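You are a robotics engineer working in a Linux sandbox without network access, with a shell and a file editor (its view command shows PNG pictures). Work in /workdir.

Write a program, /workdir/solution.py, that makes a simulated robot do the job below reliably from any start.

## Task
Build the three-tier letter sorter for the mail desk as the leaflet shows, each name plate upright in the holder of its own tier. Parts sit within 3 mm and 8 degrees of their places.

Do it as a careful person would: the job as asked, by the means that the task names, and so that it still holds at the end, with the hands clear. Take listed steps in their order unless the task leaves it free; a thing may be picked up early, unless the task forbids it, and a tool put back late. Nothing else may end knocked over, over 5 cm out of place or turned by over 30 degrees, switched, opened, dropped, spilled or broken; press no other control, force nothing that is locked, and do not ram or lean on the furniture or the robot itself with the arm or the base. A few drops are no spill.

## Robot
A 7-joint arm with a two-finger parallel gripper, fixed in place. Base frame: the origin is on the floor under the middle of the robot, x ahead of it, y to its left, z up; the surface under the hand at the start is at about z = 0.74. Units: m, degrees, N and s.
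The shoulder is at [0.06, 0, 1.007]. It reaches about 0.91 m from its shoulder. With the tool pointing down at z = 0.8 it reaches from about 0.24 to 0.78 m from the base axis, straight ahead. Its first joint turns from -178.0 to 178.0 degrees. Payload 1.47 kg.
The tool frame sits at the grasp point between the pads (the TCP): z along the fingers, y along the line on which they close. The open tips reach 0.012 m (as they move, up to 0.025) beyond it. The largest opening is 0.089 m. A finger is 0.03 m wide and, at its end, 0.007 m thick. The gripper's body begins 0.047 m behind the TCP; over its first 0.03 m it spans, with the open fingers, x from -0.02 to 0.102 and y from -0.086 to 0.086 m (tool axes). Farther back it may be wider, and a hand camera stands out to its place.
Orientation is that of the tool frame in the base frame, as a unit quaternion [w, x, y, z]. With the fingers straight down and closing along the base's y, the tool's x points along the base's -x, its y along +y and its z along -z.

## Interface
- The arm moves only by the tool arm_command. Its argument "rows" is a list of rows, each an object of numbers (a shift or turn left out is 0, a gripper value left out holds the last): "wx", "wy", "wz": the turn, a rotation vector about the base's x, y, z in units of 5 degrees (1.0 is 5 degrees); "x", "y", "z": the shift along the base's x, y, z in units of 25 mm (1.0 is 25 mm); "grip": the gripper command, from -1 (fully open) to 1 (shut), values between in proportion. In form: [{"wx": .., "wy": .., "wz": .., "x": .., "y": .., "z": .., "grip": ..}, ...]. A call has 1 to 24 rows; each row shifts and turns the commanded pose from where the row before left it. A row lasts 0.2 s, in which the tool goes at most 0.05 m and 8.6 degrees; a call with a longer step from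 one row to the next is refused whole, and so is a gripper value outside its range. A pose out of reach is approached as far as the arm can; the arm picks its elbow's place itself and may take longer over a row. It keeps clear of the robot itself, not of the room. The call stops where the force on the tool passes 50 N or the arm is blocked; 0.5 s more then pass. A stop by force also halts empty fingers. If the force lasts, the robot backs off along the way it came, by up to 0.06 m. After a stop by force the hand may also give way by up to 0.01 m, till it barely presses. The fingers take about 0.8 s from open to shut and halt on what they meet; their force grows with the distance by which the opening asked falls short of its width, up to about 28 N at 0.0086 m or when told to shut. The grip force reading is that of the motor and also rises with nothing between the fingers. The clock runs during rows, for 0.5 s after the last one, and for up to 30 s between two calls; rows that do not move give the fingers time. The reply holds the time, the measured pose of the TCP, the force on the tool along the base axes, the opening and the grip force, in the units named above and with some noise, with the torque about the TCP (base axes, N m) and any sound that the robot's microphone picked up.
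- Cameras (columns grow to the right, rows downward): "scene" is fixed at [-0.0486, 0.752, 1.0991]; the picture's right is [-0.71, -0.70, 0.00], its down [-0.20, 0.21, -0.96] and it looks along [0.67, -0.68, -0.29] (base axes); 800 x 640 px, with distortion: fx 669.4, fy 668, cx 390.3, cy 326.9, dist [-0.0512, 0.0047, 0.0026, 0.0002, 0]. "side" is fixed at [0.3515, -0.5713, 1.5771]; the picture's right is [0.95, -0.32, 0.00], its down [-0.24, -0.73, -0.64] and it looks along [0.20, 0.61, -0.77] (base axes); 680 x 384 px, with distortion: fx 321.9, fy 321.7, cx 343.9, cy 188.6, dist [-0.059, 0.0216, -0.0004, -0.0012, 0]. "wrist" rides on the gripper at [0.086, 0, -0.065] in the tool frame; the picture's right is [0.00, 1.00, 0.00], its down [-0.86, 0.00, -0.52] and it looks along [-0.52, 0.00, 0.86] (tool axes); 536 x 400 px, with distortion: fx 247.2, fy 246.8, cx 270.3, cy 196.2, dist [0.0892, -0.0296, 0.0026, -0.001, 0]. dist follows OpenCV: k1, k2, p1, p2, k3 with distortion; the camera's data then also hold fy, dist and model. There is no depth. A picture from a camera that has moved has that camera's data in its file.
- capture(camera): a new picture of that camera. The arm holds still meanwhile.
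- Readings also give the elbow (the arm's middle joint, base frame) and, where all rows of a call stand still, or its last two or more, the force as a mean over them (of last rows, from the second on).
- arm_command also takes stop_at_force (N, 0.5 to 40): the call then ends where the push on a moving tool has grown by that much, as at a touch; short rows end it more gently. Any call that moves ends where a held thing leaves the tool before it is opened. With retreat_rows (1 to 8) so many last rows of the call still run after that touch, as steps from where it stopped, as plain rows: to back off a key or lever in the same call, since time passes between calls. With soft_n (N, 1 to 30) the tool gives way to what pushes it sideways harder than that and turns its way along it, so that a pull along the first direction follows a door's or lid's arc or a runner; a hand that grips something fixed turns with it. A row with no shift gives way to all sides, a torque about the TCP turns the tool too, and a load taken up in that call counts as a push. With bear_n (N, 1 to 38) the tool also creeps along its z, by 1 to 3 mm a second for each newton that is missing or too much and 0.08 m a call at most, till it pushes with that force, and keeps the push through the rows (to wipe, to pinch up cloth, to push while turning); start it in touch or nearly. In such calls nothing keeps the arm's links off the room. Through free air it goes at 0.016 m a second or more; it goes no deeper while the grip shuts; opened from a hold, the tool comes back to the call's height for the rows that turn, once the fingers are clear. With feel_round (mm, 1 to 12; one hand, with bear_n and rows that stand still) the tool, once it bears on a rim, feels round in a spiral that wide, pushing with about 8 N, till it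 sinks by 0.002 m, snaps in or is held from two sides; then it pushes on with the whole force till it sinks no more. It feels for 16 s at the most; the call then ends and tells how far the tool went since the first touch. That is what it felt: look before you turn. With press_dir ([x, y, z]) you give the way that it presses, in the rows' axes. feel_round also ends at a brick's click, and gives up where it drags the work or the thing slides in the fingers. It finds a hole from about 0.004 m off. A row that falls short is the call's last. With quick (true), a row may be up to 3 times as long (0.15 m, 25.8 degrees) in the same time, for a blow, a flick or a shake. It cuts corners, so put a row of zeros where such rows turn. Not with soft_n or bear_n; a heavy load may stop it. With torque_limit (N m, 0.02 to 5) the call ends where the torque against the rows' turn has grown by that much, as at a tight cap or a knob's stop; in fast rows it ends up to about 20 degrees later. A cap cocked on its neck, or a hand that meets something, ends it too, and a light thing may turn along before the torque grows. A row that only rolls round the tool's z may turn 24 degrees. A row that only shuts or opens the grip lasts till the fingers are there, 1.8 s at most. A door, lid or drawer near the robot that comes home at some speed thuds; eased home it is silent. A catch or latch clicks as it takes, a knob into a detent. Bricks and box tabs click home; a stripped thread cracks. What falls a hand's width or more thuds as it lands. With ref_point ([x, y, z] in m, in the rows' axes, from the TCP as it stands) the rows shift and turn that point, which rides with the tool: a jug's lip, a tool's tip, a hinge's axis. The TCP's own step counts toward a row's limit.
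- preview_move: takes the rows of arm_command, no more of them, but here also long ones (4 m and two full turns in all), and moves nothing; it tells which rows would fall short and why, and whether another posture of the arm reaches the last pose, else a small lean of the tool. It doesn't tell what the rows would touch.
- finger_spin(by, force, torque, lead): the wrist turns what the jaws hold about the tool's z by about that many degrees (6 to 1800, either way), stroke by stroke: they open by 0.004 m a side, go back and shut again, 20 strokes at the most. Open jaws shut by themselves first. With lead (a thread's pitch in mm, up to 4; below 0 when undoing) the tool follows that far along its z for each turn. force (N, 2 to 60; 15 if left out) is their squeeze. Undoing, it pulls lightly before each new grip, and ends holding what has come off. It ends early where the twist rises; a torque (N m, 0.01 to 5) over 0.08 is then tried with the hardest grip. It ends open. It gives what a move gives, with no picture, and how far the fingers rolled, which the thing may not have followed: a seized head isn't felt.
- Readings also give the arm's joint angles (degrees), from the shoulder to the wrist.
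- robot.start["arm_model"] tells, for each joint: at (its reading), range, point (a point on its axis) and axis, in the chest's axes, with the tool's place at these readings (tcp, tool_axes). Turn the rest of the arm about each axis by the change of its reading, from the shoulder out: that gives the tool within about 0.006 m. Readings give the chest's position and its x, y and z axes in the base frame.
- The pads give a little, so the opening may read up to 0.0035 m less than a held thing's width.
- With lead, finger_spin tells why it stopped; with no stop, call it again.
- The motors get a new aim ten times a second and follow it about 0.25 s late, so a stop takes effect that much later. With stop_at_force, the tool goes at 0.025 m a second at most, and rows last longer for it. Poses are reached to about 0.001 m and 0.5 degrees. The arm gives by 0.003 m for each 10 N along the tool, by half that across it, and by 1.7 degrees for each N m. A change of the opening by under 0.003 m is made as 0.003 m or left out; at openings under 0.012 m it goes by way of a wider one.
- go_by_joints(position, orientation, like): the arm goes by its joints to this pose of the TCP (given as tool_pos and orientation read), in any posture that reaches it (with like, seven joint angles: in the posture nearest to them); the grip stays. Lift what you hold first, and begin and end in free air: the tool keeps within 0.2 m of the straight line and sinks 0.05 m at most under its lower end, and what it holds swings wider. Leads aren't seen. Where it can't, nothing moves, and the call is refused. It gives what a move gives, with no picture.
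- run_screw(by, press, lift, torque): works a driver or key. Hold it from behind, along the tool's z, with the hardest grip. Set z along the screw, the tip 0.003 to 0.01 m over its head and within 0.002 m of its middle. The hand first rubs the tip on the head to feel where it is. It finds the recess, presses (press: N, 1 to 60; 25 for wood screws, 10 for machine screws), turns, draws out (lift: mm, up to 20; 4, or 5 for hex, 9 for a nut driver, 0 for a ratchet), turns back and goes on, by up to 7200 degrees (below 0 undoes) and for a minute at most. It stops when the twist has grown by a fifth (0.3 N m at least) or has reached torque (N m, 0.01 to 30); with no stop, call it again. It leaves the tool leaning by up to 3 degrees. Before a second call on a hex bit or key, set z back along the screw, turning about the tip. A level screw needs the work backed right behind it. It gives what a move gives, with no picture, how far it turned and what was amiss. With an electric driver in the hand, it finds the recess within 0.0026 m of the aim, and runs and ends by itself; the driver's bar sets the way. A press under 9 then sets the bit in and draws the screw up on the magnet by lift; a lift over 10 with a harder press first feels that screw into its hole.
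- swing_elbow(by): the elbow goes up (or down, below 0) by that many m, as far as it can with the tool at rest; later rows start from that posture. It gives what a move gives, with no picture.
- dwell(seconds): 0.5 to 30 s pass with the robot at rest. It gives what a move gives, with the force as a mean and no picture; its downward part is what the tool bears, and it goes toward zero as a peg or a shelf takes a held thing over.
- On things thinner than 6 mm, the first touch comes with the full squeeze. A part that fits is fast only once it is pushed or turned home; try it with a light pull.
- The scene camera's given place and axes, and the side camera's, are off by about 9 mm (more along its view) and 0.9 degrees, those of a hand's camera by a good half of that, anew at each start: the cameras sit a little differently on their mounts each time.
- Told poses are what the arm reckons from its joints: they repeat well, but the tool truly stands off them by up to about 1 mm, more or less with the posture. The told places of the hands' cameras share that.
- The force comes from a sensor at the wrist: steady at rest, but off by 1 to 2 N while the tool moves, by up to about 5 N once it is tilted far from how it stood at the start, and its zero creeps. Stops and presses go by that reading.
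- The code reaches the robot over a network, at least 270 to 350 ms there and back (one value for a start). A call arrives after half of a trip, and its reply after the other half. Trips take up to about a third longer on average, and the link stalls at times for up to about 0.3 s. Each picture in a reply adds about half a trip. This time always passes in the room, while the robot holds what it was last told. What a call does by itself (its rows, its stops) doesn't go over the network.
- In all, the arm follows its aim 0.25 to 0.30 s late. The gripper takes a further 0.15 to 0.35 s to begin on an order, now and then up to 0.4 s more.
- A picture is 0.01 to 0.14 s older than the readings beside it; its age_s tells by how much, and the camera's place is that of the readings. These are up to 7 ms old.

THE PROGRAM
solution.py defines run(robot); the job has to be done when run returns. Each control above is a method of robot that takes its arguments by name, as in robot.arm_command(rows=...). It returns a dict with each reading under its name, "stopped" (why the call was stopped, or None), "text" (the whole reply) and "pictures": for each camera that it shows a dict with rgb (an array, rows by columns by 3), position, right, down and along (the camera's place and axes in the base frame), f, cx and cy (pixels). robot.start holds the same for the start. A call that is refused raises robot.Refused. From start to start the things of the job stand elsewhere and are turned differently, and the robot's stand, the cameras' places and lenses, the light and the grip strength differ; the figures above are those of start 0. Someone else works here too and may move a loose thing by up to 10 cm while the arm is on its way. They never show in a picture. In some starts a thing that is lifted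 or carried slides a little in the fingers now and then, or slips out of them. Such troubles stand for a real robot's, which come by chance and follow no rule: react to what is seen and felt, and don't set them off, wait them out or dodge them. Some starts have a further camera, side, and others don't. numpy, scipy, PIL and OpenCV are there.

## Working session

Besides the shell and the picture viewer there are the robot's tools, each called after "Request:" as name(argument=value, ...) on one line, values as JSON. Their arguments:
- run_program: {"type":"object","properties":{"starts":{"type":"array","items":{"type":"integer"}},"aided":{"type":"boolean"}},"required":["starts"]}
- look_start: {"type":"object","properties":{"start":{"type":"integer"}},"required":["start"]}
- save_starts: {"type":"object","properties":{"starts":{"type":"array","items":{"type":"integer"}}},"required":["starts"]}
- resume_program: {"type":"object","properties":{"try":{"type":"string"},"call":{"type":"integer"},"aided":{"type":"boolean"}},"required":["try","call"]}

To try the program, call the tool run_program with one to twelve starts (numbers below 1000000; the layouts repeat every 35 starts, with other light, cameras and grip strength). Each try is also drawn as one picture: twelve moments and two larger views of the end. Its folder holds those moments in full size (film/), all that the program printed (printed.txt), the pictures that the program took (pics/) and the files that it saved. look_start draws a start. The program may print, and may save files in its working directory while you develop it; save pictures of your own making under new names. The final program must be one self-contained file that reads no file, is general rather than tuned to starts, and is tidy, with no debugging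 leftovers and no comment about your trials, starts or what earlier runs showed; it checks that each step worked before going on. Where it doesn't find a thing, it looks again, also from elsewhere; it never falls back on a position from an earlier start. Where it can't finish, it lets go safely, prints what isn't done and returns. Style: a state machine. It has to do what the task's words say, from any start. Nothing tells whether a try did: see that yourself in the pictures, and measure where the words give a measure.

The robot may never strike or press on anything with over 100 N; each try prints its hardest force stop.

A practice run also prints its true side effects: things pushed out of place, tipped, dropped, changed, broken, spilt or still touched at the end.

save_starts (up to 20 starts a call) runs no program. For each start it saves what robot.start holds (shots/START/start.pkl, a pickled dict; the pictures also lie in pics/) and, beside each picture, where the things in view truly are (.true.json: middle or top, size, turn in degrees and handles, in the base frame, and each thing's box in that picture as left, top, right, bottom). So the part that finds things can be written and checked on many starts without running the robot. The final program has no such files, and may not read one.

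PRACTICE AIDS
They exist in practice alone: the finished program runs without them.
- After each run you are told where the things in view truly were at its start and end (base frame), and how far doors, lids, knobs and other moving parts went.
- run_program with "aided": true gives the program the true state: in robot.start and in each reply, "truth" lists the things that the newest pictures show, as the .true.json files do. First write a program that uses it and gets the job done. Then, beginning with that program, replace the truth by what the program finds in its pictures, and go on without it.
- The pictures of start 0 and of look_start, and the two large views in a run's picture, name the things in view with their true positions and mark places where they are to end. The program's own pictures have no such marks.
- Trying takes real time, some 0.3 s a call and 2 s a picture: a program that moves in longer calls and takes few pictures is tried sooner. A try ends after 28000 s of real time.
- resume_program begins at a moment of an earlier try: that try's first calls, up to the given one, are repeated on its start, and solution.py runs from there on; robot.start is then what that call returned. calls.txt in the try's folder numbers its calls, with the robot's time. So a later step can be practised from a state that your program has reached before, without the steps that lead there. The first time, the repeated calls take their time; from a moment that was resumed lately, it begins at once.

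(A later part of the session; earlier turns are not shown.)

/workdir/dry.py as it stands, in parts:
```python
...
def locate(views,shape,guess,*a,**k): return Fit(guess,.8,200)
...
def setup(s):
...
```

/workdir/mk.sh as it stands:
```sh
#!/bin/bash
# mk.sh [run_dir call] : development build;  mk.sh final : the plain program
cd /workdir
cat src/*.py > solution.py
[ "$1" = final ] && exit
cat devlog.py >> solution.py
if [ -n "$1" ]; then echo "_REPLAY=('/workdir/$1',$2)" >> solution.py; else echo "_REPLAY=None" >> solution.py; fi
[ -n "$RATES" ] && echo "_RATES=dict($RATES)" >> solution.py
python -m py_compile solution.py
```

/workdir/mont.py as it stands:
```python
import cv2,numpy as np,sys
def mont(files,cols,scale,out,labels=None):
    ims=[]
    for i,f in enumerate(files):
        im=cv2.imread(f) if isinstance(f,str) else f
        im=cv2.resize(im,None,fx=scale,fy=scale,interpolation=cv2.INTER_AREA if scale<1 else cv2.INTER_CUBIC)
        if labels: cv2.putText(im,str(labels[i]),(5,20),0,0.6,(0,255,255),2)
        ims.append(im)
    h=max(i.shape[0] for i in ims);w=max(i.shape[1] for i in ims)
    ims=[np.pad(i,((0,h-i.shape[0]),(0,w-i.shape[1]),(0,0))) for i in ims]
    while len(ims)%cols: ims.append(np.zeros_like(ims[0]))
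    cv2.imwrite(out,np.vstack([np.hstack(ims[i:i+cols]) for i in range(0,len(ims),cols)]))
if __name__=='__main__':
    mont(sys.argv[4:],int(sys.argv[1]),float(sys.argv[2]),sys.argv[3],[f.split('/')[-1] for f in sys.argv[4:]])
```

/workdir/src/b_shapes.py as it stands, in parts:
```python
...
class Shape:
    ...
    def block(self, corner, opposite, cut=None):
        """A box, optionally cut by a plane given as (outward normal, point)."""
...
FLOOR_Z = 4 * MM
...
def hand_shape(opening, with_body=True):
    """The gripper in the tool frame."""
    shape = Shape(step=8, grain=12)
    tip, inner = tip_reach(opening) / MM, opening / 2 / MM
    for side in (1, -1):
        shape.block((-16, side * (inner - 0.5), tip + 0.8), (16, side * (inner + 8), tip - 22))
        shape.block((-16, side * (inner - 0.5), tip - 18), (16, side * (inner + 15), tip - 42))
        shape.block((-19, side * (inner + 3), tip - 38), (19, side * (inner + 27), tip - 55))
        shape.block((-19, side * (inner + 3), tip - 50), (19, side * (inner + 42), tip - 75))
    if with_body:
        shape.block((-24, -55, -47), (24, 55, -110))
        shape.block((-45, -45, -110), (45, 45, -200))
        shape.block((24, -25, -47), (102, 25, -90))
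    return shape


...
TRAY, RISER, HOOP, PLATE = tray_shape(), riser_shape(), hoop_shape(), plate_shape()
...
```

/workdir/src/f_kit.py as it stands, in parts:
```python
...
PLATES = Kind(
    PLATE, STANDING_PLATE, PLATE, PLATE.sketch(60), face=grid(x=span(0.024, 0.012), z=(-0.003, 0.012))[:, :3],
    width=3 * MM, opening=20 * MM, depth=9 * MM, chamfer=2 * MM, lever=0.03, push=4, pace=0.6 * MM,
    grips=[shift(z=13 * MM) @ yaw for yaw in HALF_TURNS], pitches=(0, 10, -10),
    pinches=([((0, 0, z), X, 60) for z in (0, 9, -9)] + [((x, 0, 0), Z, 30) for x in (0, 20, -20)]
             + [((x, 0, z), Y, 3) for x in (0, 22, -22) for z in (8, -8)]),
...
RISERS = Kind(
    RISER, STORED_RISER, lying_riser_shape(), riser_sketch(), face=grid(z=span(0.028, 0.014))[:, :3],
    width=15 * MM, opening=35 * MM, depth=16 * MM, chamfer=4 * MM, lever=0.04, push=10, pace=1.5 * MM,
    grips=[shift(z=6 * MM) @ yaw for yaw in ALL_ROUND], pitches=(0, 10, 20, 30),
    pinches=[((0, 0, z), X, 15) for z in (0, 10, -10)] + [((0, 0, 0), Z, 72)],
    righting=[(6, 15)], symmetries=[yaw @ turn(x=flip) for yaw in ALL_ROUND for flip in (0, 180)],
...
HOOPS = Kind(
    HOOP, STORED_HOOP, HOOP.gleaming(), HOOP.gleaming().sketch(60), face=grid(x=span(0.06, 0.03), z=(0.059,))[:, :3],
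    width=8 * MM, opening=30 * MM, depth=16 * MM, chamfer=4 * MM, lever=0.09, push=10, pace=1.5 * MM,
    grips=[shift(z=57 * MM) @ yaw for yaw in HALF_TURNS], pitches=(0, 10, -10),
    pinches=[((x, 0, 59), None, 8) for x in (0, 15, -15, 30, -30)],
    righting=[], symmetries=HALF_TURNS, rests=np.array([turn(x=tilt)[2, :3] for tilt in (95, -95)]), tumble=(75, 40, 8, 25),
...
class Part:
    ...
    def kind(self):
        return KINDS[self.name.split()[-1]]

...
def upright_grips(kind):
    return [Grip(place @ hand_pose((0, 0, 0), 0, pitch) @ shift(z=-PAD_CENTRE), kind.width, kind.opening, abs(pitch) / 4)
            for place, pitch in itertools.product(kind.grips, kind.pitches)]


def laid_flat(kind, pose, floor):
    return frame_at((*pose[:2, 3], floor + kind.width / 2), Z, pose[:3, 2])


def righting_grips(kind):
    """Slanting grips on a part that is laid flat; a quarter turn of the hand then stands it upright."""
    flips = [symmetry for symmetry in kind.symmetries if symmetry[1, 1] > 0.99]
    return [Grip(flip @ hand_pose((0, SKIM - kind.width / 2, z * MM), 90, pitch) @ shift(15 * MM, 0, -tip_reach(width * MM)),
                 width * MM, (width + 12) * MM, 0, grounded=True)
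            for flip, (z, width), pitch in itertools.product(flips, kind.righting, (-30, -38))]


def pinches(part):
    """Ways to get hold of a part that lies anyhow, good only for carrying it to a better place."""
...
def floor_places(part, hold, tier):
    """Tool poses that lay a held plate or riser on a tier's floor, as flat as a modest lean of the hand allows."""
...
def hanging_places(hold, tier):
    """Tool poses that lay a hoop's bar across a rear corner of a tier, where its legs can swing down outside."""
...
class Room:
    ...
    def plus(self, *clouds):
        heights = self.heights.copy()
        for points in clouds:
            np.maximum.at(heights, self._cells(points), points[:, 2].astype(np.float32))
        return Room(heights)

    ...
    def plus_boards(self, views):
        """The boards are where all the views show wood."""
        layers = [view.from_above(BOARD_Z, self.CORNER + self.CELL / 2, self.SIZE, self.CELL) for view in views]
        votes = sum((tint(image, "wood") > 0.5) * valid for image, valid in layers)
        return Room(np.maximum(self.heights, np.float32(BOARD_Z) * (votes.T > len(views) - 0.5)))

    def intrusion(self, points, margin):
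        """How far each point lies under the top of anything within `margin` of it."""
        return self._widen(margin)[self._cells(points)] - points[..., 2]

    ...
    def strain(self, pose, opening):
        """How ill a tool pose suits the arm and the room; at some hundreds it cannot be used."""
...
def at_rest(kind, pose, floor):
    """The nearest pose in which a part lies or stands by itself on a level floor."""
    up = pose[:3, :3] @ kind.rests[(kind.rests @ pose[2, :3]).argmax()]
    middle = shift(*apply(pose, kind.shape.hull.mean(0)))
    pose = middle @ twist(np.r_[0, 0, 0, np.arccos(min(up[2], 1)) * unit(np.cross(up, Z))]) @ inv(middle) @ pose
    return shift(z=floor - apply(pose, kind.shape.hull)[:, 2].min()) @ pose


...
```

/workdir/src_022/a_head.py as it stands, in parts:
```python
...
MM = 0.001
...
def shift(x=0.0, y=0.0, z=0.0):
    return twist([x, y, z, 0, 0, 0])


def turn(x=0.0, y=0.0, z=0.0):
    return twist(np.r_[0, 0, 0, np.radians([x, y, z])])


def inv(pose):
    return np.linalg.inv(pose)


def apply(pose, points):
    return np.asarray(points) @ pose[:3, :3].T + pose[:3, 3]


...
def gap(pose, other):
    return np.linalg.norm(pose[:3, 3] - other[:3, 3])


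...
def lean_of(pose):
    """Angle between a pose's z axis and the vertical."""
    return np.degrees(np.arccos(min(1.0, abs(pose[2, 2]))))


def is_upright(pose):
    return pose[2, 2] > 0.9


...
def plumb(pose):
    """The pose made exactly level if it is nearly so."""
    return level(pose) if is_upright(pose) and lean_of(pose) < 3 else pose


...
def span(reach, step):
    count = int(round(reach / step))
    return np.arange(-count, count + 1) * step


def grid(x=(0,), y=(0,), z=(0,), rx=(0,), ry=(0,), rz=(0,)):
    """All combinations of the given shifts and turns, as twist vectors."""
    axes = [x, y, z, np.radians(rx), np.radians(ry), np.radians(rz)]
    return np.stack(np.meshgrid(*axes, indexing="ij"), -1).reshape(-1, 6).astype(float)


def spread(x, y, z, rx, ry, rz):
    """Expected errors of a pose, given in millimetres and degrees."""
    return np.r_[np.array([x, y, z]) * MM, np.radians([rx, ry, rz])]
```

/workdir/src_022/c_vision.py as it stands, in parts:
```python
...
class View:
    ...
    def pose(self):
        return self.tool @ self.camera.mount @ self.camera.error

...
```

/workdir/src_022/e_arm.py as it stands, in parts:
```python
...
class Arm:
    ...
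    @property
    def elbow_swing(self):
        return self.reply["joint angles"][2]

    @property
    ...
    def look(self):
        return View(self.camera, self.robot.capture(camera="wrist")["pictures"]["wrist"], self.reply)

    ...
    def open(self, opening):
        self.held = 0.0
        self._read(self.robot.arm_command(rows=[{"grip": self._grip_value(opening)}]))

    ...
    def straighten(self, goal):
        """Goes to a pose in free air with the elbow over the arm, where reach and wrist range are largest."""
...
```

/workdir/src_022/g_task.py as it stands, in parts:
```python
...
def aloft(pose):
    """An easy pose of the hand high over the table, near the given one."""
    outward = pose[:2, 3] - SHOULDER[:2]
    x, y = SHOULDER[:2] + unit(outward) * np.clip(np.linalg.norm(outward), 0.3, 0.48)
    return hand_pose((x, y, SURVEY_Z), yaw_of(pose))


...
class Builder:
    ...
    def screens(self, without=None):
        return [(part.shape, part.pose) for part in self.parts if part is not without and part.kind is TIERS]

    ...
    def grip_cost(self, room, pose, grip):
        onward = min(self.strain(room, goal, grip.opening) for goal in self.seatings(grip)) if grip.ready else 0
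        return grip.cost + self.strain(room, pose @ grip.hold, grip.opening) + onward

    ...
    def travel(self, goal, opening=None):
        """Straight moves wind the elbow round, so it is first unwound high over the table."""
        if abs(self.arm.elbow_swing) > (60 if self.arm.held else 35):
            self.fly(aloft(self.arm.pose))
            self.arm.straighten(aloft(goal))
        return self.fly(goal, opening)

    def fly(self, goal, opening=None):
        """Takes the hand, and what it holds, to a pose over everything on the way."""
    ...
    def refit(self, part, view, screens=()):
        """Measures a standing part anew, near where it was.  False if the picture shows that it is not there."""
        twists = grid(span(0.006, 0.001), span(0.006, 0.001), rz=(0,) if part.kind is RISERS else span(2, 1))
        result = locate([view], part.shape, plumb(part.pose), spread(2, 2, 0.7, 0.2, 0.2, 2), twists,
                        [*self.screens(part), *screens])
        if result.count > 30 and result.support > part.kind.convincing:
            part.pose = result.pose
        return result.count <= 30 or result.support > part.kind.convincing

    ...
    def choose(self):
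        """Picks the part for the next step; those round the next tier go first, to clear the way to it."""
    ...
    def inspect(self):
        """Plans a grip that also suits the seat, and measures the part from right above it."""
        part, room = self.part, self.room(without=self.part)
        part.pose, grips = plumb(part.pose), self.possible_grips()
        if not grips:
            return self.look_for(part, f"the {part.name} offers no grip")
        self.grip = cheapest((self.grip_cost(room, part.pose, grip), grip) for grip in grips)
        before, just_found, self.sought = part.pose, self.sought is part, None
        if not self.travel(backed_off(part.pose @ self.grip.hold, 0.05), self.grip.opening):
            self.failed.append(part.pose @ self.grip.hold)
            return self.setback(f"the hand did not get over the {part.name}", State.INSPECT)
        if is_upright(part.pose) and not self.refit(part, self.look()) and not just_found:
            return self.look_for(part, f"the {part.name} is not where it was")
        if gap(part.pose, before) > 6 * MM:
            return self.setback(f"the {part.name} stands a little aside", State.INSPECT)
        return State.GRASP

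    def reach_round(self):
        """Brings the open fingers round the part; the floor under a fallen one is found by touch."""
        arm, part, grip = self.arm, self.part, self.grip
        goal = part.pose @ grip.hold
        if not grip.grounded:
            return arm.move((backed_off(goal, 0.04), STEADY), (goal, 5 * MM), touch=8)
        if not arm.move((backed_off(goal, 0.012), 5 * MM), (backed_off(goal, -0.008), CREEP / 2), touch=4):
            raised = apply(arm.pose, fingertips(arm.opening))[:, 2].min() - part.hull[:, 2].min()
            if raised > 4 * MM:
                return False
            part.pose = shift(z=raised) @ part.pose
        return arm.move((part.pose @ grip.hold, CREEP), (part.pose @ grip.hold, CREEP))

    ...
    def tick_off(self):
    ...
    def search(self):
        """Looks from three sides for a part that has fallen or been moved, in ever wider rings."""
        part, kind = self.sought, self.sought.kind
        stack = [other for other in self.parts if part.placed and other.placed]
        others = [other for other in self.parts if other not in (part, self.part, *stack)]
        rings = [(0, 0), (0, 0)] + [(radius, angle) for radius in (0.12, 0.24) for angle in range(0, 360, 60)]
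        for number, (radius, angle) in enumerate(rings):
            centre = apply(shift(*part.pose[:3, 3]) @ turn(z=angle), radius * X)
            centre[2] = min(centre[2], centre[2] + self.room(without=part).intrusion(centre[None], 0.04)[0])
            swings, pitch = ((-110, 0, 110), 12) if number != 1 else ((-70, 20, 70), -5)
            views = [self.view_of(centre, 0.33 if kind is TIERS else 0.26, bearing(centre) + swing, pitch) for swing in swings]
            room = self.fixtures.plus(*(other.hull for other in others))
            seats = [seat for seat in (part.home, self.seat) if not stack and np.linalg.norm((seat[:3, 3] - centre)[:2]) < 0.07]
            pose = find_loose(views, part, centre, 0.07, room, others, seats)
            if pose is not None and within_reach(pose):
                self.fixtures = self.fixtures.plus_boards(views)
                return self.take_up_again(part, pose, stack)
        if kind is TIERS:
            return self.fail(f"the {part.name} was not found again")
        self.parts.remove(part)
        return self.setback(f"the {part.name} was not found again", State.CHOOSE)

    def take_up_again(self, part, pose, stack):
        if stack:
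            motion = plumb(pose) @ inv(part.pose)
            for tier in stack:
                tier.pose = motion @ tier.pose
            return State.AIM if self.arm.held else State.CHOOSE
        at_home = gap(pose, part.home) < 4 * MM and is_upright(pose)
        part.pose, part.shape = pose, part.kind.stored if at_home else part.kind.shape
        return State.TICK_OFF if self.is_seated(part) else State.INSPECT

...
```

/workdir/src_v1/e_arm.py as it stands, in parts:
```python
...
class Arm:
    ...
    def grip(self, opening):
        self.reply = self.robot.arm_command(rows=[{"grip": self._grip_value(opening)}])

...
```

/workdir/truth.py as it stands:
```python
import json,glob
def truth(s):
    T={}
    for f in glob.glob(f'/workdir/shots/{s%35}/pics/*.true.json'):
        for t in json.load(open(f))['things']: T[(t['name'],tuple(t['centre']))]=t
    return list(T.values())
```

View /workdir/v/a.png

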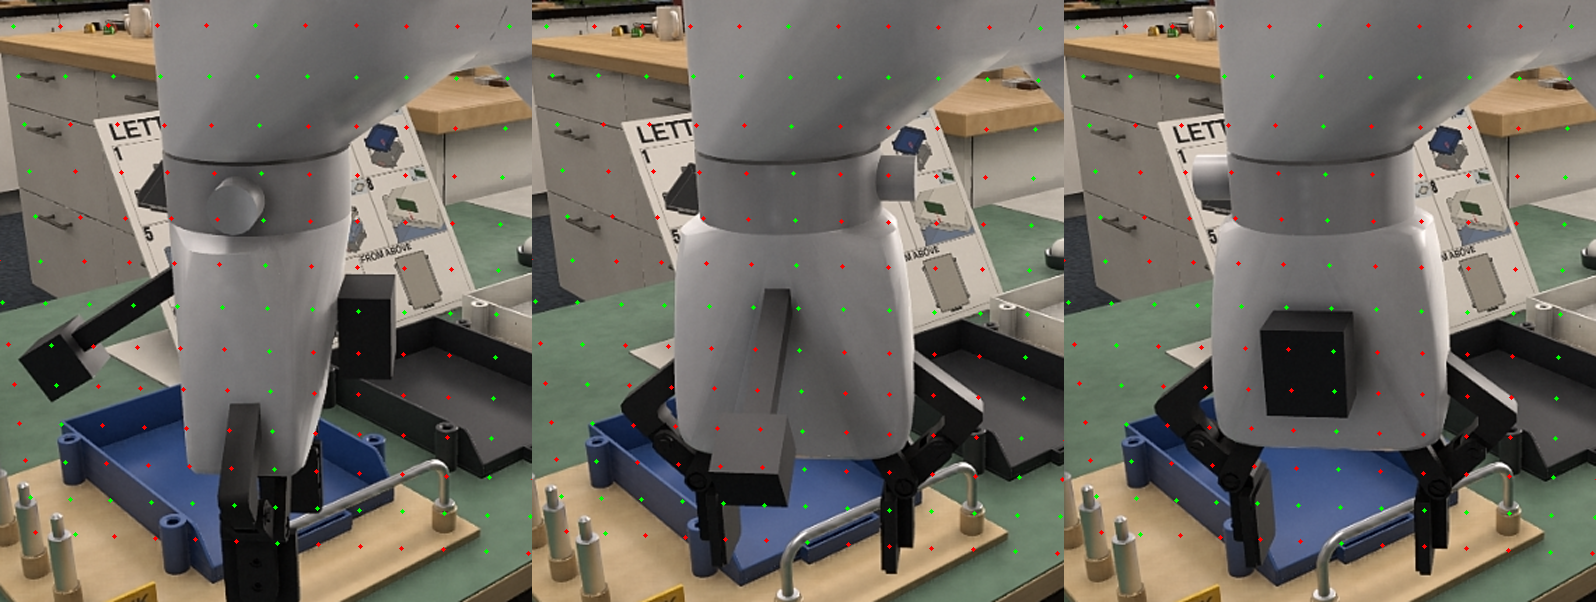

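```bash
cd /workdir && python - <<'E'
p='src/b_shapes.py';s=open(p).read()
s=s.replace("""        shape.block((-24, -55, -47), (24, 55, -110))
        shape.block((-45, -45, -110), (45, 45, -200))
        shape.block((24, -25, -47), (102, 25, -90))
""","""        shape.block((-24, -55, -47), (24, 55, -75))
        shape.block((-36, -55, -75), (36, 55, -110))
        shape.block((-45, -50, -110), (45, 50, -200))
        shape.block((24, -25, -47), (102, 25, -90))
        shape.block((-36, -18, -73), (-58, 18, -110))
""")
open(p,'w').write(s)
p='src/e_arm.py';s=open(p).read()
s=s.replace('''    def elbow_swing(self):
        return self.reply["joint angles"][2]
''','''    def wound_up(self):
        """Whether the elbow has swung far aside or the wrist has flipped over."""
        _, _, swing, _, roll, bend, _ = self.reply["joint angles"]
        return abs(swing) > (60 if self.held else 35) or abs(roll) > 130 or bend < 0
''')
open(p,'w').write(s)
p='src/g_task.py';s=open(p).read()
s=s.replace('''        """Straight moves wind the elbow round, so it is first unwound high over the table."""
        if abs(self.arm.elbow_swing) > (60 if self.arm.held else 35):
            self.fly(aloft(self.arm.pose))
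            self.arm.straighten(aloft(goal))
        return self.fly(goal, opening)
''','''        """Straight moves wind the joints up; when that is in the way, they are unwound high over the table."""
        if not self.arm.wound_up and self.fly(goal, opening):
            return True
        self.fly(aloft(self.arm.pose))
        self.arm.straighten(aloft(goal))
        return self.fly(goal, opening)
''')
s=s.replace('''        twists = grid(span(0.006, 0.001), span(0.006, 0.001), rz=(0,) if part.kind is RISERS else span(2, 1))
        result = locate([view], part.shape, plumb(part.pose), spread(2, 2, 0.7, 0.2, 0.2, 2), twists,
                        [*self.screens(part), *screens])
''','''        twists = grid(span(0.006, 0.001), span(0.006, 0.001), rz=(0,) if part.kind is RISERS else span(2, 1))
        errors = spread(2, 2, 0.7, 0.2, 0.2, 2) if lean_of(part.pose) < 3 else spread(2, 2, 2, 1, 1, 1)
        result = locate([view], part.shape, plumb(part.pose), errors, twists, [*self.screens(part), *screens])
''')
s=s.replace("        if is_upright(part.pose) and not self.refit(part, self.look()) and not just_found:","        if grips[0].ready and not self.grip.grounded and not self.refit(part, self.look()) and not just_found:")
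s=s.replace("if grips[0].ready and not self.grip.grounded and not","if self.grip.ready and not self.grip.grounded and not")
s=s.replace('''            room = self.fixtures.plus(*(other.hull for other in others))
''','''            if not stack and gap(self.tier.pose, shift(*centre)) < 0.16:
                self.follow_stack(views)
            room = self.fixtures.plus_boards(views).plus(*(other.hull for other in others))
''')
s=s.replace('''    def take_up_again(self, part, pose, stack):
        if stack:
            motion = plumb(pose) @ inv(part.pose)
            for tier in stack:
                tier.pose = motion @ tier.pose
            return''','''    def follow_stack(self, views):
        """What falls or is fumbled for in a tier may nudge the stack."""
        twists = grid(span(0.012, 0.0015), span(0.012, 0.0015), rz=span(3, 1.5))
        result = locate(views, self.tier.shape, self.tier.pose, spread(3, 3, 0.3, 0.05, 0.05, 2), twists, self.screens(self.tier))
        if result.support > 0.6:
            self.move_stack(result.pose)

    def move_stack(self, pose):
        """Notes where the stack's top tier now stands."""
        motion = plumb(pose) @ inv(self.tier.pose)
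        for part in self.parts:
            if part.placed:
                part.pose = motion @ part.pose

    def take_up_again(self, part, pose, stack):
        if stack:
            self.move_stack(pose)
            return''')
s=s.replace("            if raised > 4 * MM:\n","            if raised > 2 * MM + 0.15 * part.kind.width:\n")
open(p,'w').write(s)
E
cat dry.py | head -40; cat dr.py | head -30
```

```text
from dev import *
class Fake:
    def __init__(s,st): s.start=st; s.T=tool_pose(st); s.w=0.0888; s.t=0; s.minreach=1; s.maxturn=0
    def rep(s):
        x,y,z,w=Rotation.from_matrix(s.T[:3,:3]).as_quat()
        return dict(tool_pos=s.T[:3,3].tolist(),orientation=[w,x,y,z],grip_width=s.w,stopped=None,ft_force=[0,0,0],**{'joint angles':[0]*7})
    def arm_command(s,rows,**k):
        assert 1<=len(rows)<=24
        for r in rows:
            v=np.r_[[r.get(a,0)*.025 for a in'xyz'],np.radians([r.get('w'+a,0)*5 for a in'xyz'])]
            assert np.linalg.norm(v[:3])<=.05 and np.linalg.norm(v[3:])<=np.radians(8.6)
            s.T=moved(s.T,v); s.minreach=min(s.minreach,reach_margin(s.T)); s.maxturn=max(s.maxturn,abs(wrist_turn(s.T)))
            if 'grip' in r: s.w=(1-r['grip'])/2*.0888 if r['grip']<1 else s.b.grip.width
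            if k.get('stop_at_force')==6 and s.T[2,3]<s.b.nearest_seating()[2,3]: break
        s.t+=.2*len(rows)+.9
        return s.rep()
def locate(views,shape,guess,*a,**k): return Fit(guess,.8,200)
import dev; dev.locate=locate
class VV: pass
def setup(s):
    st=pickle.load(open(f'shots/{s}/start.pkl','rb'));F=Fake(st);F.T=hand_pose((.5,.1,1.1),0);st.update(F.rep());b=Builder(F);F.b=b
    def look(): v=VV();v.tool=F.T;return v
    b.arm.look=look
    for t in truth(s):
        n=t['name'].split();c=t['centre']
        if n[-1]=='tier': P=Part(n[0]+' tier',true_tray(t),TRAY,true_tray(t),n[0]=='black')
        elif n[-1]=='riser': P=Part('riser',shift(*c),STORED_RISER,None)
        elif n[-1]=='hoop': P=Part('hoop',shift(*c[:2],.75)@turn(z=t['yaw']+90),STORED_HOOP,None)
        else: P=Part(n[0]+' plate',shift(*c)@turn(z=t['yaw']+(90 if t['size'][0]<.01 else 0)),STANDING_PLATE,None)
        P.home=P.pose;b.parts.append(P)
    b.fixtures=Room().plus_leaflet(max(p.pose[0,3] for p in b.parts if p.kind is TIERS)+.145,b.named('black tier').pose[1,3])
    return F,b
if __name__=='__main__':
  for s in map(int,sys.argv[1:]):
    F,b=setup(s);state=State.CHOOSE;out=[];t0=time.time()
    while state is not State.DONE and state is not State.FINISH:
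        if state in(State.GRASP,State.INSERT):
            T=b.arm.pose;T=shift(z=-.05 if state is State.GRASP else -.022-b.part.kind.depth)@T
            out.append((b.part.name[:1]+b.part.name.split()[-1][0]+':' if state is State.GRASP else '>')+f"{yaw_of(T):.0f}"+(f"/{lean_of(T):.0f}" if lean_of(T)>1 and state is State.GRASP else '')+(f"({x:.0f})" if (x:=b.room(b.part).strain(T,b.part.kind.opening))>8 else ''))
        state=getattr(b,state.name.lower())()
from rp import *
def samples(dirs=('019_start107','019_start112','019_start99')):
    for d in dirs:
        L=pickle.load(open(f'runs/{d}/log.pkl','rb'));cam=HandCamera(L[0][2])
        for i,(name,P,ns,parts,err) in enumerate(pickle.load(open(f'runs/{d}/drops.pkl','rb'))):
            cam.error=err;V=[View(cam,L[n][2]['pictures']['wrist'],L[n-1][2]) for n in ns]
            key=lambda t:(t['name'],tuple(t['centre']))
            T={key(t):t for n in ns for t in L[n][2]['truth']}
            old=[np.array(t['centre']) for l in L[:ns[0]-1] for t in l[2].get('truth',[]) if t['name'].split()[-1]==name.split()[-1]]
            c=[t for t in T.values() if t['name'].endswith(name.split()[-1]) and (' ' not in name or t['name'].startswith(name.split()[0]))]
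            fresh=[t for t in c if min(np.linalg.norm(o-t['centre']) for o in old)>.004] or c
            t=min(fresh,key=lambda t:np.linalg.norm(t['centre'][:2]-P[:2,3])) if fresh else None
            if t: t['others']=[x['centre'] for x in c if np.linalg.norm(np.subtract(x['centre'],t['centre']))>.012];t['moves']=np.ptp([x['centre'] for x in c if np.linalg.norm(np.subtract(x['centre'],t['centre']))<=.012],axis=0).max()
            yield f'{d[9:]}.{i}',name,P,V,[Part(n,p,KINDS[n.split()[-1]].stored if s else KINDS[n.split()[-1]].shape,p) for n,p,s in parts],t
def crop(v,im,c,half,size=170):
    p=v.pixels(apply(inv(v.pose),np.array([c])))[0];d=np.linalg.norm(v.pose[:3,3]-c);h=half*v.camera.focal/d;s=im.shape[1]/v.image.shape[1]
    k=size/(2*h*s);return cv2.warpAffine(im,np.array([[k,0,size/2-k*(p[0]*s+(s-1)/2)],[0,k,size/2-k*(p[1]*s+(s-1)/2)]]),(size,size),flags=cv2.INTER_CUBIC)
if __name__=='__main__':
    ims=[];lab=[]
    for tag,name,P,V,parts,t in samples():
        if t is None: print(tag,name,'none');continue
        print(tag,name,'h',round(P[2,3],2),'d',round(np.linalg.norm(t['centre'][:2]-P[:2,3]),2),'z',t['centre'][2],'tilt',t['tilt'],end=' | ')
        v=V[1];ims.append(crop(v,draw(v,[],1),np.array(t['centre']),{'plate':.06,'riser':.07,'hoop':.12,'tier':.18}[name.split()[-1]]));lab.append(tag)
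    mont(ims,7,1,'v/a.png',lab)
```

```bash
cd /workdir && cat dev.py | head -20; cat > t13.py <<'E'
from dry import *
for s in map(int,sys.argv[1:]):
    F,b=setup(s);out=[]
    while b.step:
        b.choose();part=b.part;kind=part.kind;b.grip=upright_grips(kind)[0]
        if kind in (PLATES,RISERS):
            keep=part.pose;part.pose=laid_flat(kind,shift(.5,0,0)@turn(x=90),.74);part.shape=kind.shape
            g=min(pinches(part),key=lambda g:g.cost+(g.width<.01)*100);room=b.room(part);floor=b.tier.pose[2,3]+FLOOR_Z
            o=[(b.strain(room,pose,g.opening)+min(b.grip_cost(room,laid_flat(kind,pose@inv(g.hold),floor),r) for r in righting_grips(kind))) for pose in floor_places(part,g.hold,b.tier)]
            out.append(f'{part.name[0]}{min(o):.0f}')
        elif kind is HOOPS:
            keep=part.pose;part.pose=at_rest(kind,shift(.5,0,0)@turn(x=90),.74);part.shape=kind.shape;room=b.room(part)
            g=min(pinches(part),key=lambda g:g.cost)
            o=[b.strain(room,pose,g.opening)+3000*max(0,room.intrusion(apply(pose@inv(g.hold),HOOP.hull),4*MM).max()) for pose in hanging_places(g.hold,b.tier)]
            out.append(f'h{min(o):.0f}/{len(o)}')
        part.pose=b.seat;part.shape=kind.shape;b.tick_off()
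    print(s,*out,flush=True)
E
(python t13.py 0 1 3 13 > v/1.txt 2>&1 & python t13.py 29 25 7 20 > v/2.txt 2>&1; wait); cat v/1.txt v/2.txt
```

```text
import pickle,glob,sys,time,numpy as np,cv2
exec(''.join(open(f).read() for f in sorted(glob.glob('/workdir/src/*.py'))))
from mont import mont
from truth import truth
np.set_printoptions(precision=2,suppress=True,linewidth=170)
def load(d):
    L=pickle.load(open(d+'/log.pkl','rb'));cam=HandCamera(L[0][2]);V=[];w=L[0][2]['grip_width']
    for i,(n,k,r,t) in enumerate(L):
        w=r if 'grip_width' in r else w
        if n=='capture' and 'wrist' in r['pictures']: v=View(cam,r['pictures']['wrist'],w);v.call=i;V.append(v)
    return L,cam,V
def draw(v,items,s=2,crop=None):
    im=cv2.resize(np.clip(v.image[...,::-1],0,255).astype(np.uint8),None,fx=s,fy=s,interpolation=cv2.INTER_CUBIC)
    for it in items:
        P,_=v.outline(it[0],it[1],it[2] if len(it)>2 else ())
        for p in v.pixels(apply(inv(v.pose)@it[1],P)): cv2.circle(im,tuple(np.int32((p*s+(s-1)/2)*16)),8+3*s,(0,0,255),-1,cv2.LINE_AA,4)
    return im if crop is None else im[crop[1]*s:crop[3]*s,crop[0]*s:crop[2]*s]
def pp(T): return f"{T[:3,3]*1e3} yaw {yaw_of(T):.2f} lean {lean_of(T):.2f}"
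def true_tray(t): return shift(*t['centre'][:2],t['foot_top_z'][0])@turn(z=t['yaw']+90)@shift(x=0.0052)
0 r13 r12 r11 r12 r20 y13 r12 r11 r13 r20 g13 h1/2 h3/2
1 r13 r11 r11 r20 r20 y13 r10 r11 r22 r24 g13 h1/2 h1/2
3 r11 r11 r12 r14 r19 y11 r11 r12 r14 r19 g11 h1/2 h2/2
13 r69 r4 r4 r15 r14 y29 r4 r4 r15 r15 g5 h0/2 h0/2
29 r17 r14 r14 r17 r17 y17 r14 r14 r17 r17 g17 h1/2 h1/2
25 r113 r9 r9 r9 r20 y124 r9 r9 r10 r20 g141 h0/2 h0/2
7 r8 r9 r8 r18 r19 y8 r9 r8 r18 r19 g8 h1/2 h2/2
20 r6 r5 r5 r9 r18 y6 r5 r5 r9 r25 g6 h1/2 h13/2
```

```bash
cd /workdir && ./mk.sh
```

```text
(no output)
```

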